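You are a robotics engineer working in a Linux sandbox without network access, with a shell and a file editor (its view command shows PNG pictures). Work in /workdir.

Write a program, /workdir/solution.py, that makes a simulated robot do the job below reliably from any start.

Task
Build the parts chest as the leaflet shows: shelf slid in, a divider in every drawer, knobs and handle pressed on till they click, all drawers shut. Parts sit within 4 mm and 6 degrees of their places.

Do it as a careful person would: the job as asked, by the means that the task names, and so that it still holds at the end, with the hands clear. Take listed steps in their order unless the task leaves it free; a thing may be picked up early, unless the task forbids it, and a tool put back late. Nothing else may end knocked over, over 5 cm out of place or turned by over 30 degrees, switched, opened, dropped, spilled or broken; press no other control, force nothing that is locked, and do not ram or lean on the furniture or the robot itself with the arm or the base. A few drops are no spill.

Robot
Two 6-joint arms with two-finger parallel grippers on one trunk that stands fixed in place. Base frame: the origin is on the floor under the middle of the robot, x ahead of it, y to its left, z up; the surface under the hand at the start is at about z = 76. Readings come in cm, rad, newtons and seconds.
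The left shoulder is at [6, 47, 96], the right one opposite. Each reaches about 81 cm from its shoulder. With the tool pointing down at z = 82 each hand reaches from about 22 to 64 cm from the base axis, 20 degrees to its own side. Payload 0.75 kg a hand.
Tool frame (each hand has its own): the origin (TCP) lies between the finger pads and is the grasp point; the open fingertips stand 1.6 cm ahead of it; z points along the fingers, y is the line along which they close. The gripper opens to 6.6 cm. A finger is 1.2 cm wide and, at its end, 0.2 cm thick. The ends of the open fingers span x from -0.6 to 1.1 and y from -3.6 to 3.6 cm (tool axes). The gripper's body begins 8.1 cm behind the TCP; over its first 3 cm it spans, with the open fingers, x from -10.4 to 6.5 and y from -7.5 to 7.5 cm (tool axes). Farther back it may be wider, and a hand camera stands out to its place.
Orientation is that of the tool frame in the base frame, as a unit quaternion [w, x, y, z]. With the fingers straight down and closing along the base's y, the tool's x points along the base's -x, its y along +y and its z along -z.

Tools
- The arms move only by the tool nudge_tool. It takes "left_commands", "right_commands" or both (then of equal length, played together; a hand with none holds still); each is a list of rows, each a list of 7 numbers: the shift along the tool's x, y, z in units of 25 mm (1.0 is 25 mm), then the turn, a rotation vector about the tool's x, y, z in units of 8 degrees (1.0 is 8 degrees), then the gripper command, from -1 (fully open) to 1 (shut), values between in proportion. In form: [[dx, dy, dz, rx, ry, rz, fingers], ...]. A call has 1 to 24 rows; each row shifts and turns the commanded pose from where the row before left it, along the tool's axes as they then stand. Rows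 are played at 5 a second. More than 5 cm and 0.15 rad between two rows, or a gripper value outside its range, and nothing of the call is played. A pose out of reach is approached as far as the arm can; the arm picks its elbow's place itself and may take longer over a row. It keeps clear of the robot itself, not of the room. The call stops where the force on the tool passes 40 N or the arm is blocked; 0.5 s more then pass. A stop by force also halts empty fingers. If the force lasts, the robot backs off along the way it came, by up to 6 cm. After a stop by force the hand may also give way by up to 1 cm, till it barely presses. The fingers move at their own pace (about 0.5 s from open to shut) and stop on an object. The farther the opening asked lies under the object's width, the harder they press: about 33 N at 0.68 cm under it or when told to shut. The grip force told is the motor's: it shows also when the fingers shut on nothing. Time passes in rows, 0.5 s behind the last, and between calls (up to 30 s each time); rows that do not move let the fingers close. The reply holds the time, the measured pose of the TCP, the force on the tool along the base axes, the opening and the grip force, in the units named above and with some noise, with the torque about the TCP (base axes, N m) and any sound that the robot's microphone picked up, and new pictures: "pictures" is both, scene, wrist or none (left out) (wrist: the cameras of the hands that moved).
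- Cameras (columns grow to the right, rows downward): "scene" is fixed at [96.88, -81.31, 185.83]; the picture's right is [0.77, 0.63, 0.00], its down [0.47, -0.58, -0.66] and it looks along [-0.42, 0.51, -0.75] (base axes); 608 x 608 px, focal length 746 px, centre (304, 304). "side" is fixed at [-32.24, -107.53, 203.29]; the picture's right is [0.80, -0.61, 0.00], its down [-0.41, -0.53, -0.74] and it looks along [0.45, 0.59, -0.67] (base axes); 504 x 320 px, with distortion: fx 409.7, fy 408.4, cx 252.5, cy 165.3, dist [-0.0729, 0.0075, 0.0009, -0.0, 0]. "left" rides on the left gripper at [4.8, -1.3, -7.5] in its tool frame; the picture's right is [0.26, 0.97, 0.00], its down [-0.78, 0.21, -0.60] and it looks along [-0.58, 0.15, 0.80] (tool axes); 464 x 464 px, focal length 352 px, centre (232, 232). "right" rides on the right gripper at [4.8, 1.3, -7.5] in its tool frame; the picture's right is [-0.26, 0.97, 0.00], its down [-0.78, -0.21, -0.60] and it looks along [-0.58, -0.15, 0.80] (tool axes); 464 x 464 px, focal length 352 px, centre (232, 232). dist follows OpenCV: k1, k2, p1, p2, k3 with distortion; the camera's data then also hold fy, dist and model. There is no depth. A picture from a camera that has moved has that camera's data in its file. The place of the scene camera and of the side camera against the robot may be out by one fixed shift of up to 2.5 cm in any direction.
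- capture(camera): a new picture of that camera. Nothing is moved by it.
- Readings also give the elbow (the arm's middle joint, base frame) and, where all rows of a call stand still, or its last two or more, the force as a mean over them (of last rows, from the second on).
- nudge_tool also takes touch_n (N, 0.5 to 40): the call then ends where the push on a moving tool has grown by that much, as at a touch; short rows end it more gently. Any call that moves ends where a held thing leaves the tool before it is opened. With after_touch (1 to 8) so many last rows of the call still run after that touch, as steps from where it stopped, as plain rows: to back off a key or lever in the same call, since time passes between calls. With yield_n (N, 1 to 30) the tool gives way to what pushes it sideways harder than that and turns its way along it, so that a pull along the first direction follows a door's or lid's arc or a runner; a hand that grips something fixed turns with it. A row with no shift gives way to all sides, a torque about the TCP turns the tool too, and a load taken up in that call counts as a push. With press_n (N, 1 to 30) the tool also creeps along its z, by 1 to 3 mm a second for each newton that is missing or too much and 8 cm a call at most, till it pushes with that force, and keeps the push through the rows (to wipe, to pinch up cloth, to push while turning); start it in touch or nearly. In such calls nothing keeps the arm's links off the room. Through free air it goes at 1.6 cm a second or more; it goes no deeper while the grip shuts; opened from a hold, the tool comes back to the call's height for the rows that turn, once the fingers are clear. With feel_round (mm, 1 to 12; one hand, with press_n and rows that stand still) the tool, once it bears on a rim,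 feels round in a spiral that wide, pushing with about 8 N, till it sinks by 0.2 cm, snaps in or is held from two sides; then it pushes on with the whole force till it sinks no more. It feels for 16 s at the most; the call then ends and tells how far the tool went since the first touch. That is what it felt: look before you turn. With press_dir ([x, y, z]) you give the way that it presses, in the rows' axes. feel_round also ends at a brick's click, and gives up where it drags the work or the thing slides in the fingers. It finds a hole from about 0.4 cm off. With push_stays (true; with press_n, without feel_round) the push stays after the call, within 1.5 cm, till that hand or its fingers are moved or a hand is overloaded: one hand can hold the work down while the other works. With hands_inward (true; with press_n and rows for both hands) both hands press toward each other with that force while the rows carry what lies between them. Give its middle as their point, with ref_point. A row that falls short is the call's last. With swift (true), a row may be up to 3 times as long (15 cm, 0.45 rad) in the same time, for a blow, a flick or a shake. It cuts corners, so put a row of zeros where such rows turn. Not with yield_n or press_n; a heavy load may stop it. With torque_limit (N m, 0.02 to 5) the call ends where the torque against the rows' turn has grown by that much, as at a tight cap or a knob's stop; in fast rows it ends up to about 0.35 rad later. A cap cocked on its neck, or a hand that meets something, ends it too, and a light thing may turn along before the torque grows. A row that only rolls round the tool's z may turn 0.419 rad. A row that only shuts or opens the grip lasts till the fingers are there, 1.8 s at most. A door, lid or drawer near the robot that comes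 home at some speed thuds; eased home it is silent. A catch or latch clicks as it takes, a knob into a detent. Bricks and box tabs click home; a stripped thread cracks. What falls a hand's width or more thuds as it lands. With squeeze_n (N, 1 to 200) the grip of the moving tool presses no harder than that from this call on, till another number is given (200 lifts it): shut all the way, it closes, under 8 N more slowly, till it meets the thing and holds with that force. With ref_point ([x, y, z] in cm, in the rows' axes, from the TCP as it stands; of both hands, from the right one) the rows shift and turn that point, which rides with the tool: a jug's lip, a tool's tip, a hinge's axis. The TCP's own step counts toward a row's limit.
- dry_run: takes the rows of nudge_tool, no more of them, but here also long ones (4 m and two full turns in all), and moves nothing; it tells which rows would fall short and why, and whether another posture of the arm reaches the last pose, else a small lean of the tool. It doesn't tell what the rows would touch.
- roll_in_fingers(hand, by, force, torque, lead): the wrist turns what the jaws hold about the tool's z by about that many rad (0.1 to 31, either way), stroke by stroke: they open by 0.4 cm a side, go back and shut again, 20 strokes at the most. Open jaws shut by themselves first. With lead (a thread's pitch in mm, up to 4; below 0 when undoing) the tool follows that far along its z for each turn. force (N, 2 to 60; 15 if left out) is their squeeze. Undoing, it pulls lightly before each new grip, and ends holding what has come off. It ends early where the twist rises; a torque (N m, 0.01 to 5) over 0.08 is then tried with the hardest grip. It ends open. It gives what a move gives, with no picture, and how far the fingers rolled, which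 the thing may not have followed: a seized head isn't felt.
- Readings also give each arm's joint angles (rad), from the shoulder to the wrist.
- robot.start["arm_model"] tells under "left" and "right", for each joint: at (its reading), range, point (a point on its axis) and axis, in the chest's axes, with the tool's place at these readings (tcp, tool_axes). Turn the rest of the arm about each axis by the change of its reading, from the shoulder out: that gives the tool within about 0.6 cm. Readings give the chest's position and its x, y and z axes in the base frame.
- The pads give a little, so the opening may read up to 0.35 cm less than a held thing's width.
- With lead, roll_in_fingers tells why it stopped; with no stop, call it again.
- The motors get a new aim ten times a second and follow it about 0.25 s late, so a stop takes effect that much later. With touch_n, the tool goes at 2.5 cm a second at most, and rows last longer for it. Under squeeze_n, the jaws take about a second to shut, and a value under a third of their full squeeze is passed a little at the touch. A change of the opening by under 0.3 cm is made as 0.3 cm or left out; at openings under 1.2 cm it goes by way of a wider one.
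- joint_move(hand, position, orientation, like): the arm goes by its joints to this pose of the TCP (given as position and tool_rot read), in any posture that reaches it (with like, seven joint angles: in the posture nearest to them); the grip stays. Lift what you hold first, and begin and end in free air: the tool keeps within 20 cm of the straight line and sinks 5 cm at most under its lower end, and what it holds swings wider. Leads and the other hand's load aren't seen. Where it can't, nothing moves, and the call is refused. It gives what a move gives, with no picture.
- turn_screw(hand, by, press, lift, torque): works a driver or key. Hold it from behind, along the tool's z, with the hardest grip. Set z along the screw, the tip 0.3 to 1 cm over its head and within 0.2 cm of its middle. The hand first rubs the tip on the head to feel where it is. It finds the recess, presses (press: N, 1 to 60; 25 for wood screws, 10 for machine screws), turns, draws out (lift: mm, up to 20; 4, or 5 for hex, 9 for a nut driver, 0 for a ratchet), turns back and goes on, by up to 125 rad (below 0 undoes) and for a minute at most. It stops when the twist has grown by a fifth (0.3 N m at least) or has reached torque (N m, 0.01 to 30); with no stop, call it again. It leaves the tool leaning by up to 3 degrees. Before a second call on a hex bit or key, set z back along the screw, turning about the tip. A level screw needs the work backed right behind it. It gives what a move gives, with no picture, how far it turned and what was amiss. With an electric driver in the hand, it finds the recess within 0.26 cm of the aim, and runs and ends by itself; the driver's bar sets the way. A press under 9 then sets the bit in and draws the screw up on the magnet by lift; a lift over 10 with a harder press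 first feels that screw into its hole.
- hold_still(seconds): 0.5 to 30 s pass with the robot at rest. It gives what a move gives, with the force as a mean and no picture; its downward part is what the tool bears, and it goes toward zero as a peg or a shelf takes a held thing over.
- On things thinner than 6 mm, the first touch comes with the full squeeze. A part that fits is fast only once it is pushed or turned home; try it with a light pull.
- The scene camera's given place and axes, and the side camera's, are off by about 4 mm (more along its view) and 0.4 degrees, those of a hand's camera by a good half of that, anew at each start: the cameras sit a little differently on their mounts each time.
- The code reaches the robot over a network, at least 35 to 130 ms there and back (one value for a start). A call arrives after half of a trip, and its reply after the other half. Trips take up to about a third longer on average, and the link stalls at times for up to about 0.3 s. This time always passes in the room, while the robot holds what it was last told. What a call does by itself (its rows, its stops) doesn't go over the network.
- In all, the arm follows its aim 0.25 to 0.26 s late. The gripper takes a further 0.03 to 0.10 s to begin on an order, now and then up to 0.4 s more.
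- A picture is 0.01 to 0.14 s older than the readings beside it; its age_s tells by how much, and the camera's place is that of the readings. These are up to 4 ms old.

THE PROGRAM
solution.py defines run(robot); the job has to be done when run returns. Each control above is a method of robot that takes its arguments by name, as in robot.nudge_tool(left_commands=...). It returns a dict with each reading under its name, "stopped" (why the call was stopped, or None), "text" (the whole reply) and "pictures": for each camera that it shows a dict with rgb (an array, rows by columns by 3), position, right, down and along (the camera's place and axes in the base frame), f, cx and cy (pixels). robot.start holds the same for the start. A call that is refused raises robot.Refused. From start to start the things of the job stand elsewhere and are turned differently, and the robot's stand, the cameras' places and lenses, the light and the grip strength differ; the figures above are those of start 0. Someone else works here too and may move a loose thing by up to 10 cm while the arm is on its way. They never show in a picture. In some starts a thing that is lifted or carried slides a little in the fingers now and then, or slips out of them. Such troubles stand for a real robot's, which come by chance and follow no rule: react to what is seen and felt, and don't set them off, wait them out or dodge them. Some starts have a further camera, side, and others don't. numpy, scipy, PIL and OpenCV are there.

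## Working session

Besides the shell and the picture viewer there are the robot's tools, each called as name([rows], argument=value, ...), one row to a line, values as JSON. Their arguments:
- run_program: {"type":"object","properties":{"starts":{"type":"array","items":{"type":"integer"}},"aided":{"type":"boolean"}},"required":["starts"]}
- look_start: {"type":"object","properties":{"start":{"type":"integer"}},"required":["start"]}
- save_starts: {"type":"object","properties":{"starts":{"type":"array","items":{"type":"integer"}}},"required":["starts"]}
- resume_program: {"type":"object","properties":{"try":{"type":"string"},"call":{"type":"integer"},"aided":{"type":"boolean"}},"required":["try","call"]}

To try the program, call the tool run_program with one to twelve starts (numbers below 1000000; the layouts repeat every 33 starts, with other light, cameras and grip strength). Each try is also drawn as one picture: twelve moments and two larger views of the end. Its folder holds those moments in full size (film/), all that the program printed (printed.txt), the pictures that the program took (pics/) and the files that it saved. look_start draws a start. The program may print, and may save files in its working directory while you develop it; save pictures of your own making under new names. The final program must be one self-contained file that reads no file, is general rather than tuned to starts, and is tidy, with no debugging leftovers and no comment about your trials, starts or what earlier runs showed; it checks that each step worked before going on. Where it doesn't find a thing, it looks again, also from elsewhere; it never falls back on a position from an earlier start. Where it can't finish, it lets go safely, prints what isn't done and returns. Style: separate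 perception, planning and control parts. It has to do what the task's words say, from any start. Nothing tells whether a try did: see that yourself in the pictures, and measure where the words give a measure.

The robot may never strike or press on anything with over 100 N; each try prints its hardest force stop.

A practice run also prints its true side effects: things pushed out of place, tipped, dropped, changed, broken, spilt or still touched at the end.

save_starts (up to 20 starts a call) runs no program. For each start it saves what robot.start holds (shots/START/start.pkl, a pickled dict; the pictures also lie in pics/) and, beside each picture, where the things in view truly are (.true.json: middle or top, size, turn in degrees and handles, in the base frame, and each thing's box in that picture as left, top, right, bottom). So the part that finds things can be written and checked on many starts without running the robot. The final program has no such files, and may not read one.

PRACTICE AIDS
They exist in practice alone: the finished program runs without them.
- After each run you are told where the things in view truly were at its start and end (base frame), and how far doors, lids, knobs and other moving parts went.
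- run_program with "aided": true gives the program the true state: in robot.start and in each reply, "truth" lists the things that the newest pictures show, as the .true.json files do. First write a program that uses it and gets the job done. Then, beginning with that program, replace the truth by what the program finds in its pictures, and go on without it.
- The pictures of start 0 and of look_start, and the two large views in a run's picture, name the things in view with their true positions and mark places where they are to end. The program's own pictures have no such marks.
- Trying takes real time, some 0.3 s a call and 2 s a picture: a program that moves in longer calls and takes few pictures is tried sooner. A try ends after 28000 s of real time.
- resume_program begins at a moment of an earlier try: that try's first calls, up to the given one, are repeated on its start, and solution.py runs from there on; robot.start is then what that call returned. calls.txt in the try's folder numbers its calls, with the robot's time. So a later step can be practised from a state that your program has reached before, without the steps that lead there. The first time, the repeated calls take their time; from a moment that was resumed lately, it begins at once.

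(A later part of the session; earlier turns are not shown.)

```bash
cd /workdir/dev; cat src/80*
```

```text
# ---------------------------------------------------------------------------
# Control: the steps of the leaflet
# ---------------------------------------------------------------------------

HOME = 0.25
KNOB_FORCES, HANDLE_FORCES = (7, 13, 16.5, 19), (6, 13, 20, 26, 31, 36)
PATIENCE, MOST_STEPS = 7, 120


class Builder(Worker):
    """Fits the parts together."""

    def __init__(self, rig):
        super().__init__(rig)
        self.stations = Stations(self.world, self.left.arm, self.right.arm)
        self.checked = False

    def loose(self, shape, without=None):
        """The things of a shape that are not fitted anywhere and have no part of some other shape."""
        things = [thing for thing in self.world.all(shape) if not thing.parts(without)]
        if not things:
            raise Failure(f"no {shape.name} is found")
        return things

    @property
    def case(self):
        return self.loose(CASE)[0]

    def choose(self, things, worth):
        """The thing to do a step with. It counts as having failed until the step is done."""
        thing = self.stations.readiest(things, worth)
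        thing.setbacks += 1
        return thing

    def gauge(self, part, target, view):
        """Measures how far a part is from being home; returns its target's frame as seen, or None."""
        frame = self.measure(target, view)
        short = fit_seated(part, target, frame, WAYS_IN[part.shape], view)
        if short is None:
            return None
        part.home = short < HOME and part.shape is not HANDLE
        part.frame = shifted(part.seat, -WAYS_IN[part.shape] * max(short, 0.0))
        return frame

    def push_home(self, part, target):
        """Pushes a part with the shut fingertips until it is seen, or for the handle heard, to be home."""
        ways, unseen = [(arm, push) for arm in self.free_arms for push in PUSHES[part.shape]], 0
        if movable(target) and push_costs(ways, part, self.relief(target), target.frame[None]).min() == np.inf:
            self.shift(target, lambda relief, frames: push_costs(ways, part, relief, frames).min(1))
        for aside in (0, 0, 2.3, -2.3, 0):
            costs = push_costs(ways, part, self.relief(target), target.frame[None])[0]
            if costs.min() == np.inf:
                raise NoWay(f"no way to push the {part.shape.name} home")
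            arm, push = ways[costs.argmin()]
            hand = self.rig.hands[arm.side]
            log("PUSH HOME", part.shape.name, hand.side, push.yaw, push.pitch, push.lean, costs.min())
            lookout = target.frame @ push_poses(part, push, distance(part.frame, part.seat))[0]
            frame = self.gauge(part, target, self.travel_and_look(hand, lookout, FULL_OPENING))
            if part.home:
                return
            if frame is None:
                arm.setbacks[push] += 1
                unseen += 1
                if unseen == 3:
                    self.world.unfit(part, target)
                    break
                continue
            frame = frame @ pose(Y * aside * (part.shape is HANDLE))
            lookout, start, end = (frame @ tool for tool in push_poses(part, push, distance(part.frame, part.seat)))
            hand.open_to(0)
            hand.steer(start, 0.12, 4)
            if part.shape is HANDLE:
                hand.bear([shifted(start, -0.6 * Z)], 0.5)
                part.home = self.press([hand], -Z, apply(hand.tool, FINGERTIP), HANDLE_FORCES)
            else:
                hand.bear([end], 0.5)
                log("pushed", dd(end, hand.tool))
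            part.frame = part.seat
            hand.follow([straight(hand.tool, start, 2.0), straight(start, lookout, 2.0)])
            if part.home:
                return
        raise Failure(f"the {part.shape.name} does not go home")

    def slide_in(self, hand, seat, entry):
        """Sets the part in a hand into the case's front, as deep as the fingers can follow."""
        part, case = hand.held, self.case
        docking = Docking(self, hand, case, seat, X, X * part.shape.high[0])
        mouth = mouth_depth(part.shape, seat)
        self.travel(hand, docking.goal(entry[0][2] * Z - X * (mouth + 1.6)))
        if part.shape is SHELF:
            side = self.other(hand).arm.sign
            sights = [(CASE_FRONT - back, side * 8.2, seat[2, 3] + z) for back in (0.1, 1.5) for z in (0.7, 2, 3.5)]
            docking.post_watcher([-X * mouth, -X * 2], sights, [(1, -0.5 * side, -0.5)])
        docking.enter(mouth, entry, 0.5)
        short = shortfall(seat @ inverse(hand.hold), hand.grip.opening)
        docking.move(entry[-1][2] / 2 * Z - X * short)
        docking.sight(0.25)
        log("SLID", docking.offset(), -short)
        if -docking.offset()[0] > mouth - part.shape.high[0] - 0.5:
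            raise Failure(f"the {part.shape.name} sticks in the case")
        docking.leave(-docking.offset()[0], *np.array([(-0.2, 0, 1.0), (-3.0, 0, 3.0)]) @ case.frame[:3, :3].T)

    def fit_shelf(self):
        """Afterward the bench is looked over again, for what the shelf and the case have hidden."""
        shelf, case = self.loose(SHELF)[0], self.case
        case.setbacks += 1
        self.shift(case, self.stations.case_for_shelf)
        hand = self.fetch(shelf, self.stations.shelf_ways(self.relief(case, shelf), case))
        if hand.grip.yaw:
            hand.hold = turned(hand.hold)
        self.slide_in(hand, SHELF_SEAT, SHELF_ENTRY)
        self.regroup()

    def divider_ways(self, hand):
        """The divider that the hand holds or can best take, and the ways to take it."""
        if hand.held:
            return hand.held, [(hand.arm, hand.grip, 0.0)]
        divider = self.choose(self.loose(DIVIDER), lambda relief, frames: np.full(1, np.inf))
        costs = grip_costs(hand.arm, self.relief(divider), divider.frame[None], DIVIDER_GRIPS)[0]
        if costs.min() == np.inf:
            self.make_room_at(divider, functools.partial(readiness, [(hand.arm, grip, 0.0) for grip in DIVIDER_GRIPS]))
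        return divider, finite_ways(hand.arm, DIVIDER_GRIPS, costs)

    def store_drawers(self):
        """Clears the middle of the bench of the drawers that wait for their knobs."""
        for drawer in self.world.all(DRAWER):
            if drawer.fitted and not drawer.parts(KNOB) and drawer.frame[1, 3] < STORE_Y - 2:
                self.shift(drawer, self.stations.stored(self.stations.holding_ways))

    def fit_divider(self):
        hand = self.right
        self.store_drawers()
        divider, ways = self.divider_ways(hand)
        if not ways:
            return

        def worth(relief, frames):
            return self.stations.dividing_costs(ways, relief, frames).min(1)

        drawer = self.choose(self.loose(DRAWER, DIVIDER), worth)
        self.shift(drawer, worth)
        relief = self.relief(drawer, divider)
        if not hand.held:
            self.take(hand, divider, ways[self.stations.dividing_costs(ways, relief, drawer.frame[None]).argmin()][1])
        seat = twins(DIVIDER_SEAT)[divider_costs(hand.arm, relief, drawer.frame[None], hand.grip).argmin()]
        mouth = DRAWER_TOP - GROOVE[2]
        docking = Docking(self, hand, drawer, seat, -Z, 0 * Z)
        self.travel(hand, docking.goal(Z * (mouth + 1.5)))
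        sights = [(GROOVE[0] + x, y, DRAWER_TOP + 0.2) for x in (-0.5, 0.5) for y in (-2.4, 0, 2.4)]
        docking.post_watcher([Z * mouth, 0 * Z], sights, [(1, 0, -0.7), (-1, 0, -0.7)])
        evidence = [facing_evidence(drawer, docking.anchor if view.arm is hand.arm else drawer.frame, [view],
                                    self.blockers(view, drawer)) for view in docking.sight(0.3)]
        log("FACING", np.round(evidence, 1))
        if sum(evidence) < 0:
            drawer.frame, docking.anchor, docking.seat = map(turned, (drawer.frame, docking.anchor, seat))
        docking.enter(mouth, [-1.3 * Z], 0.25)
        docking.move(-Z * 0.05, step=0.5)
        log("DOWN", docking.offset())
        docking.leave(HOME, hovering(hand.tool)[:3, 3] - hand.tool[:3, 3])
        self.gauge(divider, drawer, self.rig.views(hand.open_to(FULL_OPENING, pictures="wrist"))[0])

    def fit_knob(self):
        stations = self.stations
        for_holding, for_pressing = (functools.partial(readiness, ways) for ways in (stations.holding_ways, stations.knob_ways))
        drawer = self.choose(self.loose(DRAWER, KNOB), for_holding)
        self.shift(drawer, for_holding)
        knob = self.choose(self.loose(KNOB), for_pressing)
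        self.shift(knob, for_pressing)
        self.shift(drawer, for_holding)
        presser = self.fetch(knob, stations.knob_ways)
        holder, grip = self.best_way(drawer, stations.holding_ways)
        frame, seat = plan_meeting(holder.arm, presser.arm, self.relief(drawer), self.world.edge, grip.pose, presser.grip.pose)
        log("MEET", desc(frame), dd(KNOB_SEAT, seat))
        waiting = frame @ seat @ presser.grip.pose
        self.travel(presser, shifted(waiting, Y * (-18 - waiting[1, 3]) + Z))
        self.take(holder, drawer, grip)
        self.check_hold(holder, self.travel_and_look(holder, frame @ inverse(holder.hold)))
        docking = Docking(self, presser, drawer, seat, X, X * PIN_LENGTH)
        self.travel(presser, docking.goal(-X * 4))
        docking.sight(0.25)
        docking.steer(-X * (PIN_LENGTH + 1.5))
        for _ in docking.attempts(PIN_LENGTH, [0.6 * X], 0.3):
            if docking.press(KNOB_FORCES, 5 * DEG):
                break
            fingers = apply(inverse(presser.hold), finger_points(round(presser.opening, 1)))
            if fingers[np.abs(fingers[:, 2]) < 2.5, 0].max() > 0:
                raise Failure("the knob has slid too far back between the fingers")
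        docking.seat = KNOB_SEAT
        docking.leave(0, Z - 5 * drawer.frame[:3, 0])
        self.park(presser)
        self.put_down(holder, stations.stored(stations.sliding_ways))

    def fit_drawer(self):
        case = self.case
        if not case.parts(DRAWER):
            self.shift(case, self.stations.case_for_drawers)
        for part in case.fitted:
            if not part.home:
                return self.push_home(part, case)
        bay = next(bay for bay in BAYS if all(part.seat is not bay for part in case.fitted))
        ways = self.stations.bay_ways(self.relief(case), case, bay)
        if not ways:
            return self.make_room_at(case, lambda relief, frames: slide_costs(
                self.left.arm, relief, frames, DRAWER, [bay], DRAWER_GRIPS).min(1))
        drawer = self.choose(self.loose(DRAWER), functools.partial(readiness, ways))
        self.slide_in(self.fetch(drawer, ways), bay, UPPER_ENTRY if bay[2, 3] > CASE_LEDGE else LOWER_ENTRY)

    def fit_handle(self):
        handle, case = self.loose(HANDLE)[0], self.case
        relief = self.relief(handle)
        hand = self.fetch(handle, self.stations.handle_ways(relief, case))
        hand.hold = twins(hand.hold)[handle_costs(hand.arm, relief, case.frame[None], hand.grip).argmin()]
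        docking = Docking(self, hand, case, HANDLE_SEAT, -Z, -Z * HANDLE_PIN)
        self.travel(hand, docking.goal(Z * 3))
        sights = [(x, y, SOCKET_TOP + 0.4) for x in (-0.6, 0.6) for y in (-SOCKET_Y, SOCKET_Y)]
        gripped = np.sign(inverse(hand.hold)[1, 3])
        docking.post_watcher([Z, 0 * Z], sights, [(x, gripped, -0.8) for x in (-0.8, 0.8)])
        docking.sight(0.3)
        docking.enter(HANDLE_PIN, [-0.5 * Z], 0.3)
        clicked = docking.press(HANDLE_FORCES[:2])
        docking.leave(0 if clicked else HOME, Z - 4 * hand.tool[:3, 2])

    def check_drawers(self):
        """Has every drawer looked at once more."""
        for drawer in self.case.parts(DRAWER):
            drawer.home = False
        self.checked = True

    def undone(self):
        """The steps that are left, each with its name, in the leaflet's order."""
        holders = self.world.things + self.world.lost
        holders += [part for thing in holders for part in thing.parts(DRAWER)]
        steps = []
        for shape, step in ((SHELF, self.fit_shelf), (DIVIDER, self.fit_divider), (KNOB, self.fit_knob),
                            (DRAWER, self.fit_drawer), (HANDLE, self.fit_handle)):
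            fitted = [(part, target) for target in holders for part in target.parts(shape)]
            steps += [(f"pushing a {shape.name} home", functools.partial(self.push_home, part, target))
                      for part, target in fitted if not part.home and not part.shaken]
            steps += [(f"fitting a {shape.name}", step)] * (STOCK[shape] - len(fitted))
        return steps + [("checking that the drawers are shut", self.check_drawers)] * (not self.checked)

    def build(self):
        """Does the steps one by one. After a failure it looks the bench over and goes on from what it finds."""
        failures, recovery = 0, self.survey
        for _ in range(MOST_STEPS):
            if not self.undone() or failures >= PATIENCE:
                return
            try:
                if recovery:
                    recovery()
                name, step = self.undone()[0]
                log("=====", name)
                step()
                failures, recovery = 0, None
                self.forget_setbacks()
            except Failure as failure:
                log("FAILURE", failure, where())
                failures, recovery = failures + 1, self.regroup if self.world.edge else self.survey

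    def forget_setbacks(self):
        for hand in self.hands:
            hand.arm.setbacks.clear()
        for thing in self.world.things:
            thing.setbacks = 0


def run(robot):
    builder = Builder(Rig(robot))
    builder.build()
    builder.let_go()
    left = collections.Counter(name for name, _ in builder.undone())
    print("Not done: " + ", ".join(f"{name} ({count})" for name, count in left.items()) if left else "The chest is built.")
```

```bash
cd /workdir/dev; cat src/70* src/75*
```

```text
# ---------------------------------------------------------------------------
# Control: looking for things, taking them and putting them down
# ---------------------------------------------------------------------------

# TCP x, distance to the hand's own side, z; then yaw, pitch and lean toward the middle, in degrees
TOUR = [((36, 3, 101), (5, 0, 0)), ((44, 8, 101), (55, 5, 0)), ((50, 12, 98), (-70, -10, 22)),
        ((50, 12, 102), (35, 14, 0)), ((33, 18, 102), (10, -16, 0)), ((51, 22, 103), (25, 0, 0)),
        ((45, 30, 94), (120, -12, -25)), ((33, 33, 102), (10, -18, 0)), ((43, 42, 103), (15, 10, 0)),
        ((42, 60, 99), (85, -8, -12)), ((35, 54, 102), (0, -10, 6)), ((43, 40, 95), (-80, -5, 12))]
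PARKED = ((30, 38, 104), (15, 0, 0))
MOST_SLIDE = 1.3


class Moved(Failure):
    """A thing is found to stand otherwise than the plan supposed."""


def stop_pose(hand, stop):
    (x, y, z), (yaw, pitch, lean) = stop
    sign = hand.arm.sign
    return pose((x, sign * y, z), tool_axes(-sign * yaw * DEG, pitch * DEG, -sign * lean * DEG))


class Worker:
    """The robot with what it knows of the bench."""

    def __init__(self, rig):
        self.rig, self.world = rig, World()
        self.right, self.left = self.hands = rig.hands["right"], rig.hands["left"]

    @property
    def held(self):
        return [hand.held for hand in self.hands if hand.held]

    @property
    def free_hands(self):
        return [hand for hand in self.hands if not hand.held]

    @property
    def free_arms(self):
        return [hand.arm for hand in self.free_hands]

    def other(self, hand):
        return self.left if hand is self.right else self.right

    def relief(self, *without):
        return Relief(self.world, *self.held, *without)

    def go(self, hand, goal, opening=None, **options):
        """Moves a hand through free air, clear of the things and of the other hand, and opens it on the way."""
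        rising, crossing, landing = plan_path(hand.arm, self.relief(), self.other(hand).body, hand.tool, goal,
                                              [hand.opening] + [opening] * bool(opening), hand.held, hand.hold)
        hand.refuge = None
        if rising:
            hand.follow(rising)
        if opening:
            hand.set_opening(opening)
        if landing:
            hand.follow(crossing)
            hand.steer(crossing[-1][-1], 0.3, 1, turn=2 * DEG)
        reply = hand.follow(landing or crossing, **options)
        hand.refuge = goal
        return reply

    def park(self, hand):
        if distance(hand.tool, stop_pose(hand, PARKED)) > 5:
            self.go(hand, stop_pose(hand, PARKED))

    def travel(self, hand, goal, opening=None, **options):
        if not self.other(hand).held:
            self.park(self.other(hand))
        return self.go(hand, goal, opening, **options)

    def travel_and_look(self, hand, goal, opening=None):
        return self.rig.views(self.travel(hand, goal, opening, rest=1, pictures="wrist"))[0]

    def tour(self):
        """Pictures of the bench from high above it, taken by the hands that are free."""
        views = []
        for hand in self.free_hands:
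            hand.set_opening(FULL_OPENING)
            hand.refuge = None
        for stops in zip(TOUR, TOUR[6:] + TOUR[:6]):
            paths = {hand: [swing(hand.arm, hand.tool, stop_pose(hand, stop))]
                     for hand, stop in zip(self.hands, stops) if not hand.held}
            views += self.rig.views(self.rig.follow(paths, rest=2, pictures="wrist"))
        keep("tour", views)
        return views

    def peeks(self, places):
        """Pictures of some places on the bench from low down, from each hand that can get them."""
        views, sights = [], np.c_[places, np.full(len(places), TABLE_Z + KNOB_RADIUS)]
        for hand in self.free_hands:
            with contextlib.suppress(NoWay):
                parked = body_balls(self.other(hand).arm, stop_pose(self.other(hand), PARKED), FULL_OPENING)
                goal = plan_watch(hand.arm, self.relief(), Solids(self.world.placed()),
                                  [self.other(hand).body if self.other(hand).held else parked], sights, [-Z])
                views.append(self.travel_and_look(hand, goal))
        keep("peek", views)
        return views

    def survey(self):
        """Takes stock of the bench; where parts are lacking it looks again from elsewhere."""
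        world, views = self.world, self.tour()
        if world.edge is None:
            gap, count = calibrate({hand.side: hand.arm for hand in self.hands}, views)
            log("calibration", gap, count)
            if gap > 0.25 or count < 100:
                raise Failure("the hands' pictures of the bench do not agree")
            for hand in self.hands:
                hand.arm.bench_colour = bench_colour([view for view in views if view.arm is hand.arm])
        take_stock(world, views, self.held)
        places = [thing.frame[None, :2, 3] for thing in world.lost] + [world.blind[::20]] * bool(len(world.blind))
        more = [view for spot in places for view in self.peeks(spot)]
        if more:
            take_stock(world, views + more, self.held)
        for hand in self.free_hands:
            self.park(hand)

    def blockers(self, view, *without):
        """What may hide things in a picture, but for the fingers of the hand that took it."""
        return ([entry for entry in self.world.placed(*without) if entry[0] in (CASE, DRAWER, SHELF, DIVIDER, KNOB)]
                + [(hand_shape(round(hand.opening, 1)), hand.tool) for hand in self.hands if hand.arm is not view.arm])

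    def measure(self, thing, view):
        """The frame of a thing on the bench as one camera sees it; what is known of its place follows."""
        frame = fit_standing(thing, view, self.blockers(view, thing))
        if frame is None:
            self.world.lose(thing)
            raise Failure(f"the {thing.shape.name} is not where it was")
        thing.frame = frame if thing.shape is SHELF else along_bench(thing.frame, frame)
        return frame

    def measure_hold(self, hand, view):
        """Finds the thing between the fingers anew, and tells whether it shows there."""
        thing = hand.held
        frame = fit_held(thing, view.tool @ hand.hold, view, self.blockers(view, thing))
        if frame is not None:
            thing.frame, hand.hold = frame, inverse(view.tool) @ frame
        return frame is not None

    def check_hold(self, hand, view):
        """A drawer that has slid to the very fingertips has to be put down and taken again."""
        seen = self.measure_hold(hand, view)
        if hand.held.shape is DRAWER and not (seen and distance(inverse(hand.hold), hand.grip.pose) < MOST_SLIDE):
            raise Failure("the drawer has slid in the fingers")

    def close_on(self, hand, thing, grip):
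        hand.grip, planned = grip, thing.frame
        over = clearing_height(thing, grip)
        view = self.travel_and_look(hand, hovering(planned @ grip.approach, over + 1.7), grip.opening)
        for last in (False, True):
            seen = self.measure(thing, view)
            change = difference(planned, seen)
            if np.linalg.norm(change[:3]) > 1.2 or np.linalg.norm(change[3:]) > 12 * DEG:
                hand.move(hand.refuge)
                hand.grip = None
                raise Moved(f"the {thing.shape.name} has moved")
            goal = seen @ grip.approach
            hand.steer(hovering(goal, over), 0.15, 3)
            view = None if last else hand.look()
        hand.steer(goal, 0.15, 3, step=1.0)
        log("at grip", dd(goal, hand.tool))
        hand.open_to(0)
        log("closed", hand.opening)
        if not hand.feels_thing():
            raise Failure(f"the fingers missed the {thing.shape.name}")
        off = difference(inverse(hand.tool) @ seen, inverse(grip.approach))
        hand.held, hand.hold = thing, nudged(inverse(grip.pose), -off * (1, 0, 1, 0, 1, 0))

    def take(self, hand, thing, grip):
        log("TAKE", thing.shape.name, hand.side, grip.tips, grip.yaw, grip.pitch, grip.lean, desc(thing.frame))
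        self.close_on(hand, thing, grip)
        for shelf in thing.parts(SHELF):
            shelf.home, shelf.shaken = False, shelf.shaken or shelf.home
        before, after = (apply(frame, thing.underside)[:, 2].min() for frame in (thing.frame, hand.tool @ hand.hold))
        hand.refuge = hand.origin = hand.arm.within_reach(shifted(hand.tool, Z * (1.9 + max(0.0, before - after))))
        hand.steer(hand.origin, 0.4, 3, step=1.0, turn=2.5 * DEG)
        self.check_hold(hand, hand.look())

    def put(self, hand, frame):
        thing = hand.held
        log("PUT", thing.shape.name, desc(frame))
        above = hand.arm.within_reach(shifted(setting_down(frame[None], hand.hold, hand.grip.opening)[0], Z * 1.6))
        self.measure_hold(hand, self.travel_and_look(hand, above))
        goal = setting_down(frame[None], hand.hold, hand.grip.opening)[0]
        hand.move(shifted(goal, Z * 0.4), 1.0)
        hand.bear([shifted(goal, -Z * (0.5 if thing.shape is CASE else 0.1))], 0.5)
        thing.frame = along_bench(frame, hand.tool @ hand.hold)
        hand.refuge = hand.arm.within_reach(hovering(hand.tool, clearing_height(thing, hand.grip) + 1.7))
        hand.release()
        self.measure(thing, hand.move_and_look(hand.refuge))

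    def put_down(self, hand, worth=None):
        self.put(hand, plan_put(hand.arm, self.world, hand.held, hand.hold, hand.grip.opening, worth))

    def carry(self, thing, arm, grip, spot):
        self.take(self.rig.hands[arm.side], thing, grip)
        self.put(self.rig.hands[arm.side], spot)
        thing.setbacks = min(thing.setbacks, 1)

    def make_room(self, thing, plan, *spared):
        """Moves a neighbour that hinders a plan for a thing."""
        others = [other for other in self.world.things if movable(other) and other not in (thing, *spared, *self.held)]
        other, worth = plan_room(self.free_arms, self.world, thing, others, plan)
        log("MAKE ROOM for", thing.shape.name, other.shape.name)
        self.shift(other, worth, thing, *spared)

    def make_room_at(self, thing, worth):
        """Moves a neighbour for whose sake nothing can be done with a thing where it stands."""
        def plan(world):
            if worth(Relief(world, thing), thing.frame[None])[0] == np.inf:
                raise NoWay(f"no room at the {thing.shape.name}")
        self.make_room(thing, plan)

    def shift(self, thing, worth, *spared):
        """Moves a thing, in as many moves as that takes, to a place where worth is low."""
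        def plan(world):
            return plan_move(self.free_arms, world, thing, worth)

        for _ in range(8):
            try:
                move = plan(self.world)
            except NoWay:
                if len(spared) > 1:
                    raise
                self.make_room(thing, plan, *spared)
                continue
            if move is None:
                return
            with contextlib.suppress(Moved):
                self.carry(thing, *move)
        raise Failure(f"the {thing.shape.name} does not get where it is needed")

    def best_way(self, thing, ways):
        """The hand and the grip of the best of the ways (arm, grip, cost of going on) to take a thing."""
        costs = way_costs(ways, self.relief(thing), thing.frame[None])[0]
        if costs.min() == np.inf:
            raise NoWay(f"no way to take the {thing.shape.name}")
        arm, grip, _ = ways[costs.argmin()]
        return self.rig.hands[arm.side], grip

    def fetch(self, thing, ways):
        """Takes a thing in one of the ways, after moving it if need be; returns the hand."""
        if not ways:
            raise NoWay(f"no way to fit the {thing.shape.name}")
        for _ in range(3):
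            self.shift(thing, functools.partial(readiness, ways))
            hand, grip = self.best_way(thing, ways)
            with contextlib.suppress(Moved):
                self.take(hand, thing, grip)
                return hand
        raise Failure(f"the {thing.shape.name} keeps moving")

    def press(self, hands, way, point, forces, twist=0.0):
        """Pushes harder and harder until it clicks, and tells if it did. A second hand backs the work.

        If that does not do it, a twist under the load may free a pin that binds.
        """
        clicks = self.rig.clicks

        def push(force):
            reply = self.rig.play({hand: hand.rows_to_push(sign * force * way, point) for hand, sign in zip(hands, (1, -1))})
            log("PUSH", force, hands[0].tool[:3, 3], hands[0].force, extras(reply))
            return reply["stopped"]

        for force in forces:
            if push(force) or self.rig.clicks > clicks:
                break
        else:
            if twist:
                self.rig.play({hands[0]: hands[0].rows_to_twist(twist * way, point)})
                log("PUSH twist", self.rig.clicks > clicks)
        push(0)
        return self.rig.clicks > clicks

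    def back_out(self, hand):
        """Brings a hand into free air after a failure; if it has no thing any more, that is lost."""
        if hand.grip:
            hand.arm.setbacks[hand.grip] += 1
            if hand.held and not hand.feels_thing():
                hand.held.frame = hand.tool @ hand.hold
                self.world.lose(hand.held)
            if hand.held not in self.world.things:
                hand.release()
        hand.push = np.zeros(6)
        with contextlib.suppress(Failure):
            hand.move(hand.arm.within_reach(shifted(hand.tool, 2 * Z)) if hand.refuge is None else hand.refuge)

    def regroup(self):
        """Frees the hands and looks the bench over. A divider would not stand, so it stays in the hand."""
        for hand in self.hands:
            self.back_out(hand)
        for hand in self.hands:
            if hand.held and hand.held.shape is DIVIDER:
                self.travel(hand, hand.arm.within_reach(shifted(hand.origin, 2.5 * Z)))
            elif hand.held:
                self.put_down(hand)
        for hand in self.free_hands:
            self.withdraw(hand)
        self.survey()

    def withdraw(self, hand):
        """Parks a hand, by way of a place straight above if no path is found."""
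        try:
            self.park(hand)
        except NoWay:
            hand.move(hand.arm.within_reach(shifted(hand.tool, 6 * Z)))
            self.park(hand)

    def let_go(self):
        """Puts down whatever the hands hold and takes them out of the way."""
        for hand in self.hands:
            with contextlib.suppress(Failure):
                self.back_out(hand)
                if hand.held:
                    self.put_down(hand)
            with contextlib.suppress(Failure):
                if hand.held:
                    self.rig.play({hand: hand.rows_along([straight(hand.tool, shifted(hand.tool, -12 * Z), 0.5)])}, touch_n=6)
                    hand.release()
                self.withdraw(hand)
# ---------------------------------------------------------------------------
# Control: bringing a held part into its seat by sight
# ---------------------------------------------------------------------------

DITHER = [(0, 0), (0, 0), (1, 0), (-1, 0), (0, 1), (0, -1)]


class Docking:
    """Steers the part in a hand to its seat on a target that stands on the bench or is in the other hand.

    way is the direction in which it goes in, and lead its foremost point. The two arms' ideas of
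    the room differ a little: anchor is the target's frame as the part's own hand sees it.
    """

    def __init__(self, worker, hand, target, seat, way, lead):
        self.worker, self.hand, self.part, self.target = worker, hand, hand.held, target
        self.seat, self.way, self.lead = seat, way, np.array(lead, float)
        self.anchor, self.doubt = target.frame, 2.0
        self.other = worker.other(hand)
        self.watched = self.other.held is target

    def goal(self, offset):
        """The tool's pose with the part at an offset from its seat."""
        return self.anchor @ shifted(self.seat, offset) @ inverse(self.hand.hold)

    def offset(self):
        """How far the leading point is from its seated place, along the target's axes."""
        self.follow_target()
        here = inverse(self.anchor) @ self.hand.tool @ self.hand.hold
        return apply(here, self.lead) - apply(self.seat, self.lead)

    def follow_target(self):
        if self.other.held is self.target:
            frame = self.other.tool @ self.other.hold
            self.anchor, self.target.frame = frame @ inverse(self.target.frame) @ self.anchor, frame

    def post_watcher(self, offsets, sights, bearings):
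        """Sends the free hand to look at some points of the target, best along one of the bearings."""
        hand, watcher, worker = self.hand, self.other, self.worker
        tools = [self.goal(offset) for offset in offsets]
        blockers = Solids(worker.world.placed(self.part) + self.part.placed(tools[0] @ hand.hold)
                          + [(hand_shape(round(hand.opening, 1)), tools[0])])
        bodies = [body_balls(hand.arm, tool, hand.opening) for tool in [hand.tool] + tools]
        with contextlib.suppress(NoWay):
            goal = plan_watch(watcher.arm, worker.relief(), blockers, bodies, apply(self.anchor, sights),
                              [self.anchor[:3, :3] @ unit(bearing) for bearing in bearings])
            log("WATCH", dd(self.anchor, goal @ watcher.arm.mount)[:3])
            worker.go(watcher, goal, FULL_OPENING)
            self.watched = True

    def sight(self, spread):
        """Measures the part and the target in the pictures of both hands; returns the pictures."""
        hand, other, part, target = self.hand, self.other, self.part, self.target
        views = self.worker.rig.look(*[hand, other][:1 + self.watched])
        self.follow_target()
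        part.frame = hand.tool @ hand.hold
        slides = held_ways(hand.tool, part.frame, 0.15, 2 * DEG)
        moves = (held_ways(other.tool, target.frame, 0.15, 2 * DEG) if other.held is target
                 else level_ways(spread, 8 * spread * DEG) + tilting_ways(0.06, 0.15 * DEG))
        apart, none = free_ways(0.15 * self.doubt, 0.35 * DEG * self.doubt), np.zeros((6, 6))
        part_ways, target_ways = np.vstack([slides, none, none]), np.vstack([none, moves, none])
        anchor_ways = np.vstack([none, moves, ways_about(apart, part.frame, self.anchor)])
        sightings = []
        for view in views:
            if view.arm is hand.arm:
                pair = [(part.look, part.frame, part_ways), (target.look, self.anchor, anchor_ways)]
            else:
                pair = [(part.look, target.frame @ inverse(self.anchor) @ part.frame,
                         np.vstack([slides, none, -apart])), (target.look, target.frame, target_ways)]
            others = self.worker.blockers(view, part, target)
            sightings += [(shape, frame, view, others + [before[:2]], ways)
                          for (shape, frame, ways), before in zip(pair, pair[::-1])]
        mix, qualities = fit_together(sightings)
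        for view, pair in zip(views, zip(qualities[::2], qualities[1::2])):
            holder = hand if view.arm is hand.arm else other
            support, count = pair[holder is other]
            if holder.held and support < 0.5 and count >= 12:
                self.worker.measure_hold(holder, view)
                raise Failure(f"the {holder.held.shape.name} has slid in the fingers")
        if not any(support > 0.55 and count >= 10 for support, count in qualities[1::2]):
            raise Failure(f"the {target.shape.name} is not seen where it was")
        part.frame = nudged(part.frame, mix @ part_ways)
        target.frame, self.anchor = nudged(target.frame, mix @ target_ways), nudged(self.anchor, mix @ anchor_ways)
        if not self.watched:
            target.frame = self.anchor
        hand.hold = inverse(hand.tool) @ part.frame
        if other.held is target:
            other.hold = inverse(other.tool) @ target.frame
        self.doubt = max(0.5, self.doubt / 2)
        report(self, views)
        return views

    def move(self, *offsets, step=0.8):
        self.follow_target()
        self.hand.bear([self.goal(offset) for offset in offsets], step)

    def steer(self, offset):
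        """Moves the part to an offset from its seat, with its leading point exactly on the line."""
        self.follow_target()
        self.hand.steer(self.goal(offset), 0.06, 6, 0.8, apply(self.hand.hold, self.lead),
                        self.anchor[:3, :3] @ self.way, 0.6 * DEG)
        log("steer", self.offset() - offset)

    def attempts(self, mouth, entry, play):
        """Takes the leading point into the mouth, which lies that far before the seat, time after time.

        entry lists the points of its way in, told from the mouth. Pauses whenever the leading point is seen
        well past the mouth and off its way by less than play.
        """
        sideways = np.array([axis for axis in np.eye(3) if axis @ self.way == 0])
        entry, door = np.array(entry, float), -mouth * self.way
        for dither in DITHER:
            line = door + 0.4 * play * (dither @ sideways)
            for gap, spread in ((0.8, 0.25), (0.35, 0.1)):
                self.sight(spread)
                self.steer(line + sideways @ entry[0] @ sideways - gap * self.way)
            self.move(*line + entry, step=0.4)
            self.sight(0.25)
            depth, aside = (self.offset() - door) @ self.way, sideways @ (self.offset() - entry[-1])
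            log("ENTERED", round(depth, 2), "of", entry[-1] @ self.way, aside)
            if depth > 0.5 * entry[-1] @ self.way and np.linalg.norm(aside) < play:
                yield
            self.hand.move(self.goal(self.offset() - self.way * ((self.offset() - door) @ self.way + 1.2)), 0.8)
        raise Failure(f"the {self.part.shape.name} does not go in")

    def enter(self, mouth, entry, play):
        next(self.attempts(mouth, entry, play))

    def press(self, forces, twist=0.0):
        hands = [self.hand] + [self.other] * (self.other.held is self.target)
        point = apply(self.hand.tool @ self.hand.hold, self.lead)
        return self.worker.press(hands, self.anchor[:3, :3] @ self.way, point, forces, twist)

    def leave(self, short, *retreat):
        """Lets go of the part, which is that much short of its seat, and draws the hand back by way of some offsets."""
        hand = self.hand
        self.worker.world.fit(self.part, self.target, self.seat, -short * self.way)
        stops = [hand.arm.within_reach(shifted(hand.tool, offset)) for offset in retreat]
        hand.refuge = stops[-1]
        hand.release()
        for stop in stops:
            hand.move(stop)
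```

```bash
cd /workdir/dev; cat src/55* src/60*
```

```text
# ---------------------------------------------------------------------------
# Planning: routes by which parts get from grip to grip, and the hands' paths
# ---------------------------------------------------------------------------

HOVER = 3.5
MOVE_PRICE = 8.0


class NoWay(Failure):
    """Planning finds no way."""


def movable(thing):
    return thing.shape in PARTS and thing.shape is not DIVIDER and not thing.parts(DRAWER)


def hovering(tools, height=HOVER):
    """The poses from which the hand goes down to these."""
    return shifted(tools, height * (0.5 * Z - 0.5 * tools[..., :3, 2]))


def clearing_height(thing, grip):
    """The height of hovering at which the fingertips are just above the thing that they are to take."""
    return 3.8 if thing.shape is DRAWER and grip.width > 1 else 1.9


def pose_costs(arm, relief, tools, opening):
    """What it costs a hand to come down to each pose."""
    costs = arm.strain(tools)
    reached = np.flatnonzero(costs < np.inf)
    above = hovering(tools[reached])
    costs[reached] = np.maximum(costs[reached], arm.strain(above)) + relief.crowding(tools[reached], opening)
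    costs[reached[~relief.clears_hand(above, opening, 0.4)]] = np.inf
    return costs


def putting_costs(arm, relief, tools, opening):
    """A thing is not put down where a hand could only just take it again, and rather where it can come straight down."""
    costs = pose_costs(arm, relief, tools, opening)
    good = np.flatnonzero(costs < 7)
    costs[costs >= 7] = np.inf
    costs[good] += np.minimum(arm.strain(shifted(tools[good], 7 * Z)) / 4, 3)
    return costs


def grip_costs(arm, relief, frames, grips):
    """A table of costs, with a row for each frame of the part and a column for each grip."""
    return np.stack([pose_costs(arm, relief, frames @ grip.approach, grip.opening) + grip.price(arm)
                     for grip in grips], 1)


def way_costs(ways, relief, frames):
    """For each frame of a part, the costs of the ways (arm, grip, cost of going on) to take it."""
    return np.stack([pose_costs(arm, relief, frames @ grip.approach, grip.opening) + grip.price(arm) + onward
                     for arm, grip, onward in ways], 1)


def readiness(ways, relief, frames):
    return way_costs(ways, relief, frames).min(1)


def away_from(places, reach):
    def worth(relief, frames):
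        gaps = np.min([np.linalg.norm(frames[:, :2, 3] - place[:2, 3], axis=1) for place in places], axis=0)
        return np.where(gaps > reach, 0.0, np.inf)
    return worth


def before_case(case, points):
    """Which points lie in the space before the case's front, where parts are slid in."""
    local = apply(inverse(case), points)
    return (local[..., 0] < 0) & (local[..., 0] > -21) & (np.abs(local[..., 1]) < 12.5)


def free_spots(world, relief, thing, step=2.0):
    """Frames at which the thing can be put down on the bare bench, and a cost for the tight, far or hindering ones."""
    stance = max(STANCES.get(thing.shape, [np.eye(4)]), key=lambda frame: frame[2, :3] @ thing.frame[2, :3])
    places = np.stack(np.meshgrid(np.arange(world.edge + 3, 68, step), np.arange(-62, 62, step)), -1).reshape(-1, 2)
    places = np.c_[places, np.zeros(len(places))]
    places = places[relief.under(places, 1.0) == 0]
    frames = np.vstack([shifted(np.tile(flat_pose(0, 0, yaw * DEG) @ stance, (len(places), 1, 1)), places)
                        for yaw in range(0, 360, 15 if thing.shape is CASE else 30)])
    points = apply_each(frames, thing.underside)
    free = (points[..., 0].min(1) > world.edge + 1.0) & (relief.under(points, 0.8).max(1) == 0)
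    frames, points = frames[free], points[free]
    costs = (2.5 * (relief.under(points, 2.0).max(1) > 0) + 1.0 * (points[..., 0].min(1) < world.edge + 3)
             + np.linalg.norm(frames[:, :3, 3] - thing.frame[:3, 3], axis=1) / 12)
    for case in world.all(CASE):
        if case is not thing:
            costs += 4.0 * before_case(case.frame, points).any(1)
    return frames, costs


def fragility(worth, relief, frames):
    """How much dearer it is to go on from each frame if the thing comes to stand a little off it."""
    costs = []
    for x, y, yaw in ((0, 0, 0), (1, 1, 1), (1, -1, -1), (-1, 1, -1), (-1, -1, 1)):
        off = shifted(frames, (0.3 * x, 0.3 * y, 0))
        off[:, :3, :3] = rot_z(1.5 * yaw * DEG) @ frames[:, :3, :3]
        costs.append(np.minimum(worth(relief, off), 1e3))
    return np.clip(np.max(costs, axis=0) - costs[0], 0, 3 * MOVE_PRICE)


def plan_move(arms, world, thing, worth):
    """The first move (arm, grip, spot) of the cheapest route to a good place, or None to leave the thing be.

    worth gives the cost of going on from each of an array of frames, among the things of a relief.
    """
    relief = Relief(world, thing)
    unlucky = MOVE_PRICE * max(0, thing.setbacks - 2)
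    staying = worth(relief, thing.frame[None])[0] + unlucky
    if staying < MOVE_PRICE:
        return None
    holds = [(arm, grip) for arm in arms for grip in grips_for(thing)]
    taking = np.array([grip_costs(arm, relief, thing.frame[None], [grip])[0, 0] for arm, grip in holds])
    spots, spot_costs = free_spots(world, relief, thing)
    near = np.linalg.norm(spots[:, :2, 3] - thing.frame[:2, 3], axis=1) < 4
    to_go = direct = worth(relief, spots) + spot_costs + MOVE_PRICE + unlucky * near

    def costs_at(chosen, wanted):
        table = np.full((len(spots), len(holds)), np.inf)
        for index in np.flatnonzero(wanted):
            arm, grip = holds[index]
            table[chosen, index] = putting_costs(arm, relief, spots[chosen] @ grip.pose, grip.opening) + grip.price(arm)
        return table

    totals = taking + costs_at(to_go < np.inf, taking < np.inf) + to_go[:, None]
    if min(staying, np.min(totals, initial=np.inf)) > 2.5 * MOVE_PRICE and taking.min() < np.inf:
        costs = costs_at(slice(None), (taking < np.inf) | [grip.cost < 3 for _, grip in holds])
        for _ in range(3):
            onward = np.min(costs + to_go[:, None], axis=0, initial=np.inf)
            to_go = np.minimum(to_go, np.min(costs + onward, axis=1) + spot_costs + MOVE_PRICE)
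        totals = taking + costs + to_go[:, None]
    if min(staying, np.min(totals, initial=np.inf)) == np.inf:
        raise NoWay(f"no way to bring the {thing.shape.name} where it is needed")
    if staying <= np.min(totals, initial=np.inf):
        return None
    spot, last = totals.min(1).argmin(), np.flatnonzero((to_go == direct) & (totals.min(1) < np.inf))
    if spot in last:
        last = last[np.argsort(totals[last].min(1))[:150]]
        spot = last[np.argmin(totals[last].min(1) + fragility(worth, relief, spots[last]))]
    return (*holds[totals[spot].argmin()], spots[spot])


def taking_cost(arms, world, thing):
    relief = Relief(world, thing)
    return min(grip_costs(arm, relief, thing.frame[None], grips_for(thing)).min() for arm in arms)


def plan_room(arms, world, thing, others, plan):
    """One of some others that hinders a plan for a thing, and the worth of the places that it might go to.

    They are thought away, first singly and then more and more, until the plan works; those that
    are hemmed in themselves come late, and the case last.
    """
    cases = [other for other in others if other.shape is CASE]
    others = sorted(set(others) - set(cases), key=lambda other: distance(other.frame, thing.frame))
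    handy = [other for other in others if taking_cost(arms, world, other) < np.inf]
    others = handy + [other for other in others if other not in handy]
    heaps = [others[:count + 1] for count in range(len(others))]
    trial = copy.copy(world)
    for gone in [[other] for other in handy] + heaps + [heap + [case] for case in cases for heap in ([], others)]:
        trial.things = [kept for kept in world.things if kept not in gone]
        with contextlib.suppress(NoWay):
            move, other = plan(trial), gone[-1]
            places = [thing.frame, other.frame] + ([move[2]] if move else [])
            return other, away_from(places, 5 + np.linalg.norm(other.shape.high[:2]) + np.linalg.norm(thing.shape.high[:2]))
    raise NoWay(f"no way to bring the {thing.shape.name} where it is needed")


def setting_down(frames, hold, opening):
    """Tool poses at which a held thing rests at these frames, or as near as the bench lets the fingers go."""
    tools = frames @ inverse(hold)
    lowest = apply_each(tools, finger_points(round(opening, 1)))[..., 2].min(1)
    return shifted(tools, np.maximum(TABLE_Z + 0.03 - lowest, 0)[:, None] * Z)


def plan_put(arm, world, thing, hold, opening, worth):
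    """The best spot at which a hand can put down what it holds."""
    relief = Relief(world, thing)
    spots, costs = free_spots(world, relief, thing)
    putting = pose_costs(arm, relief, setting_down(spots, hold, opening), opening)
    costs += putting + 3 * MOVE_PRICE * (putting > 7)
    good = np.flatnonzero(costs < np.inf)
    if not len(good):
        raise NoWay(f"no room to put down the {thing.shape.name}")
    if worth:
        costs[good] += np.minimum(worth(relief, spots[good]), 3 * MOVE_PRICE)
    return spots[costs.argmin()]


def straight(start, end, step=3.5):
    whole = difference(start, end)
    count = int(max(np.linalg.norm(whole[:3]) / step, np.linalg.norm(whole[3:]) / 0.13)) + 1
    return np.array([nudged(start, whole * (index + 1) / count) for index in range(count)])


def sweeps(arm, start, end):
    """Ways between two poses that turn about the vertical, the short and the long way round."""
    turn = end[:3, :3] @ start[:3, :3].T
    short = math.atan2(turn[1, 0] - turn[0, 1], turn[0, 0] + turn[1, 1])
    tilt = rotation_vector(rot_z(-short) @ turn)
    for angle in (short, short - math.copysign(2 * math.pi, short)):
        count = int(max(distance(start, end) / 3.5, (abs(angle) + np.linalg.norm(tilt)) / 0.13)) + 1
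        tools = [pose(start[:3, 3] + share * (end[:3, 3] - start[:3, 3]),
                      rot_z(share * angle) @ rotation(share * tilt) @ start[:3, :3])
                 for share in np.arange(1, count + 1) / count]
        yield np.array([arm.within_reach(tool, 59.8) for tool in tools[:-1]] + [end])


def swing(arm, start, end):
    """The way between two poses on which all joints turn evenly."""
    first, last = arm.solve(start), arm.solve(end)
    if np.isnan([first, last]).any():
        return end[None]
    count = int(np.sum(np.abs(last - first) * (14, 14, 10, 5, 7, 5))) + 1
    return np.array([arm.forward(first + (last - first) * (index + 1) / count) for index in range(count)])


def halved(start, tools):
    """The poses of a way from a start together with those halfway between them."""
    return np.vstack([tools, (np.vstack([start[None], tools[:-1]]) + tools) / 2])


def body_balls(arm, tool, opening):
    """Centres and radii of balls that cover a hand and, if its arm is given, the forearm."""
    fingers = finger_points(round(opening, 1))
    centres = [apply(tool, BALLS), apply(tool, fingers)]
    radii = [np.full(len(BALLS), BALL_RADIUS), np.zeros(len(fingers))]
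    if arm is not None:
        elbow, wrist = arm.chain(arm.solve(tool))[2][2:4]
        centres.append(np.linspace(wrist, elbow, 8))
        radii.append(np.full(8, 4.5))
    return np.vstack(centres), np.concatenate(radii)


def gap_between(first, second):
    (centres_a, radii_a), (centres_b, radii_b) = first, second
    return float(np.nanmin(np.linalg.norm(centres_a[:, None] - centres_b, axis=2) - radii_a[:, None] - radii_b))


def plan_path(arm, relief, other, start, goal, openings, thing=None, hold=None):
    """Tool poses from start to goal over the things between, as three lists of legs: rising, crossing and landing.

    other are the balls of the other arm. The fingers go from the first opening to the second on the crossing.
    hold is the frame of the thing in the hand; a case hangs lower than it is steered.
    """
    shape = thing and thing.shape
    load = thing and apply(hold, thing.underside)

    def clear(tools, margin, widths=openings):
        free = np.all([relief.clears_hand(tools, width, margin, margin) for width in widths], axis=0)
        return free & relief.clears(tools, load, margin, floor=min(margin, 0.3 + margin / 3)) if thing else free

    def gap(tools):
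        return min(gap_between(body_balls(arm, tool, max(openings)), other) for tool in tools)

    def smooth(tools):
        q = arm.solve(tools)
        return np.all(arm.room(q[1:]) > 0.02) and np.all(np.abs(np.diff(q, axis=0)) < 0.5) and np.all(q[1:, 4] > 0.1)

    def stops(end, margin, width):
        """The end and the poses above it or nearer the robot, that are in free air and in a clear line with it."""
        inward, middle = (unit((aim - end[:3, 3]) * (1, 1, 0)) for aim in (arm.shoulder, 30 * X))
        poses = [arm.within_reach(shifted(end, Z * rise + back))
                 for rise in (1.5, 3, 5, 8, 12, 17, 24) for back in (0, 5 * inward, 13 * inward, 7 * middle)]
        lines = [straight(end, stop, 1.0) for stop, free in zip(poses, clear(np.array(poses), margin)) if free]
        return ([end] * bool(clear(end[None], margin)[0])
                + [line[-1] for line in lines if smooth(line) and clear(line[1:], 0.0, [width]).all()])

    def length(pair):
        corners = (start, *pair, goal)
        aslant = sum(np.linalg.norm((stop - end)[:2, 3]) for stop, end in zip(pair, (start, goal)))
        return aslant + sum(1.5 * math.sqrt(gone) + gone for gone in map(distance, corners, corners[1:]))

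    least_gap = min(3.0, gap([start, goal]) - 0.5)
    for margin in (3.5, 2.4, 1.4) if shape is CASE else (2.4, 1.4, 0.6) if thing else (1.4, 0.6):
        pairs = itertools.product(stops(start, margin, openings[0]), stops(goal, margin, openings[-1]))
        for up, over in sorted(pairs, key=length):
            for middle in itertools.chain(sweeps(arm, up, over), [] if shape in (CASE, DRAWER) else [swing(arm, up, over)]):
                if clear(halved(up, middle), margin).all() and smooth(np.vstack([up[None], middle])):
                    rising, landing = [straight(start, up)] * (up is not start), [straight(over, goal)] * (over is not goal)
                    if gap(np.vstack(rising + [middle] + landing)) > least_gap:
                        return rising, [middle], landing
    raise NoWay(f"no clear path for the {arm.side} hand")
# ---------------------------------------------------------------------------
# Control: one hand, steered in its true pose against friction and sag
# ---------------------------------------------------------------------------

FULL_OPENING = 6.6
FRICTION_LAG = np.array([0.0045, 0.011, 0.0035, 0.004, 0.002, 0.004])
MOVE_COST = np.array([4.0, 10.0, 4.0, 4.0, 3.0, 2.0])
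STIFFNESS = np.array([85.0, 180.0, 250.0, 45.0, 90.0, 20.0]) * 100
MAX_ROWS = 24


class Hand:
    """Keeps track of where a hand is and where its motors aim, and moves it.

    held is the thing in it, hold that thing's frame in the tool's and origin the pose at which it was lifted.
    refuge is a pose in free air to which the hand can go straight back.
    """

    def __init__(self, rig, side, start):
        self.rig, self.side = rig, side
        self.arm = Arm(side, start)
        self.read(start)
        self.aim = self.motors.copy()
        self.sag, self.push, self.lead = np.zeros((3, 6))
        self.set_opening(self.opening)
        self.held = self.hold = self.grip = self.origin = self.refuge = None

    def read(self, reply):
        self.motors = self.arm.motor_angles(reply)
        self.opening = reply[self.side + "_opening"]
        self.force = np.array(reply[self.side + "_wrist_force"], float)

    @property
    def q(self):
        return self.motors + self.arm.offsets

    @property
    def tool(self):
        return self.arm.forward(self.q)

    @property
    def body(self):
        return body_balls(self.arm, self.tool, self.opening)

    def feels_thing(self):
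        return max(0.03, self.grip.width - 0.45) < self.opening < self.grip.width + self.grip.slack + 0.25

    def joints_for(self, tools):
        q = self.arm.solve(np.array(tools))
        if np.any(self.arm.room(q) < -0.03):
            raise Failure(f"the {self.side} hand cannot reach {np.round(tools[-1][:3, 3], 1)}")
        return q

    def rows_through(self, aims):
        """Rows that take the motors' aim through these joint angles."""
        rows, last = [], self.arm.forward(self.aim)
        for aim in aims:
            goal = self.arm.forward(aim)
            whole = difference(last, goal)
            parts = int(max(np.linalg.norm(whole[:3]) / 4.9, np.linalg.norm(whole[3:]) / 0.147)) + 1
            for _ in range(parts):
                step = np.r_[last[:3, :3].T @ whole[:3] / 2.5, last[:3, :3].T @ whole[3:] / (8 * DEG)]
                rows.append([*map(float, step / parts), self.fingers])
                last = nudged(last, whole / parts)
            self.aim = aim
        return rows

    def aims_along(self, path):
        """Motor aims for a path of true joint angles: each leads its joint by what friction holds back."""
        aims, last = [], self.q
        lead = np.clip(self.aim + self.sag - self.push - self.motors, -FRICTION_LAG, FRICTION_LAG)
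        for q in path:
            moving = np.abs(q - last) > 0.0007
            lead = np.where(moving, FRICTION_LAG * np.sign(q - last), 0.6 * lead)
            aims.append(q - self.arm.offsets - self.sag + self.push + lead)
            last = np.where(moving, q, last)
        self.lead = lead
        return aims

    def learn_sag(self, share):
        """Joints that were led to their place show by their miss how far they hang."""
        led = np.abs(self.lead) >= FRICTION_LAG
        self.sag += np.where(led, share, 0.0) * (self.motors - self.aim + self.lead - self.sag)

    def rows_along(self, legs):
        """Rows along legs of true tool poses, with a pause after each."""
        aims = iter(self.aims_along(self.joints_for(np.vstack(legs))))
        return [row for leg in legs for row in self.rows_through([next(aims) for _ in leg]) + self.still(1)]

    def follow(self, legs, **options):
        return self.rig.follow({self: legs}, **options)

    def move(self, goal, step=2.0, **options):
        return self.follow([straight(self.tool, goal, step)], **options)

    def bear(self, goals, step):
        """Moves through poses at which the hand may be held up, so that its misses tell nothing of its sag."""
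        legs = [straight(start, end, step) for start, end in zip([self.tool, *goals], goals)]
        self.rig.run({self: self.rows_along(legs)})

    def still(self, count):
        return [[0.0] * 6 + [self.fingers]] * count

    def correction(self, goal, within, point, loose, turn):
        """The cheapest change of the joints that takes a point of the tool to its place; None if it is there.

        Along the direction loose the point may be farther off.
        """
        scale = np.diag([0, 0, 0, 1 / turn, 1 / turn, 1 / turn])
        scale[:3, :3] = (np.eye(3) - 0.7 * np.outer(loose, loose)) / within
        here = self.tool @ pose(point)
        miss = scale @ difference(here, goal @ pose(point))
        if np.linalg.norm(miss[:3]) < 1 and np.linalg.norm(miss[3:]) < 1:
            return None
        slopes = scale @ self.arm.jacobian(self.q, here[:3, 3])
        return np.linalg.solve(slopes.T @ slopes + np.diag((6 * MOVE_COST) ** 2), slopes.T @ miss)

    def steer(self, goal, within, tries, step=2.0, point=FINGERTIP, loose=0 * Z, turn=1.0 * DEG):
        """Moves to a pose and corrects until a point of the tool is that near its place."""
        if distance(self.tool, goal) > 0.5:
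            self.move(goal, step)
        for _ in range(tries):
            change = self.correction(goal, within, point, loose, turn)
            if change is None:
                return
            self.rig.run({self: self.rows_through(self.aims_along([self.q + change]))})
            self.learn_sag(0.5)

    def rows_to_push(self, force, point):
        """Rows that offset the motors' aim so that the tool exerts a force at a point."""
        push = self.arm.jacobian(self.q, point)[:3].T @ force / STIFFNESS
        aims = [self.aim + (push - self.push) * share for share in (1 / 3, 2 / 3, 1)]
        self.push = push
        return self.rows_through(aims)

    def rows_to_twist(self, turn, point):
        """Rows that turn the tool to and fro about a point."""
        change = np.linalg.solve(self.arm.jacobian(self.q, point), np.r_[0, 0, 0, turn])
        return self.rows_through([self.aim + change * share for share in (0.5, 1, 0, -1, 0, 1, 0, -1, -0.5, 0)])

    def set_opening(self, width):
        self.fingers = float(np.clip(1 - 2 * width / FULL_OPENING, -1, 1))

    def open_to(self, width, **options):
        self.set_opening(width)
        return self.rig.play({self: self.still(1)}, **options)

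    def release(self):
        opening = max(self.grip.opening, self.opening + 0.7)
        self.held = self.hold = self.grip = None
        self.open_to(opening)

    def look(self):
        return self.rig.look(self)[0]

    def move_and_look(self, goal, step=2.0):
        return self.rig.views(self.move(goal, step, rest=1, pictures="wrist"))[0]


class Rig:
    """The robot with both its hands, and the count of the clicks that it has heard."""

    def __init__(self, robot):
        self.robot, self.clicks = robot, 0
        self.hands = {side: Hand(self, side, robot.start) for side in SIDES}

    def play(self, rows, pictures="none", **options):
        """Plays rows of one or both hands, in as many calls as that takes, until one is stopped."""
        count = max(map(len, rows.values()))
        rows = {hand: own + hand.still(count - len(own)) for hand, own in rows.items()}
        for first in range(0, count, MAX_ROWS):
            commands = {hand.side + "_commands": own[first:first + MAX_ROWS] for hand, own in rows.items()}
            last = first + MAX_ROWS >= count
            try:
                reply = self.robot.nudge_tool(**commands, pictures=pictures if last else "none", **options)
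            except self.robot.Refused as refusal:
                reply = dict(self.robot.hold_still(seconds=0.5), stopped=f"refused: {refusal}")
            self.clicks += "snap" in reply["text"]
            for hand in self.hands.values():
                hand.read(reply)
            if reply["stopped"] or "out of reach" in reply["text"]:
                for hand in rows:
                    hand.aim, hand.push = hand.motors.copy(), np.zeros(6)
                reply["stopped"] = reply["stopped"] or "out of reach"
                break
        return reply

    def run(self, rows, **options):
        """Plays rows that nothing should stop."""
        reply = self.play(rows, **options)
        if reply["stopped"]:
            raise Failure(reply["stopped"])
        return reply

    def follow(self, paths, rest=0, **options):
        """Moves one or both hands along legs of tool poses."""
        reply = self.run({hand: hand.rows_along(legs) + hand.still(rest) for hand, legs in paths.items()}, **options)
        for hand in paths:
            hand.learn_sag(0.7)
        return reply

    def views(self, reply):
        return [View(reply["pictures"][side], hand.arm, hand.motors, hand.opening)
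                for side, hand in self.hands.items() if side in reply["pictures"]]

    def look(self, *hands):
        return self.views(self.run({hand: hand.still(1) for hand in hands}, pictures="wrist"))
```

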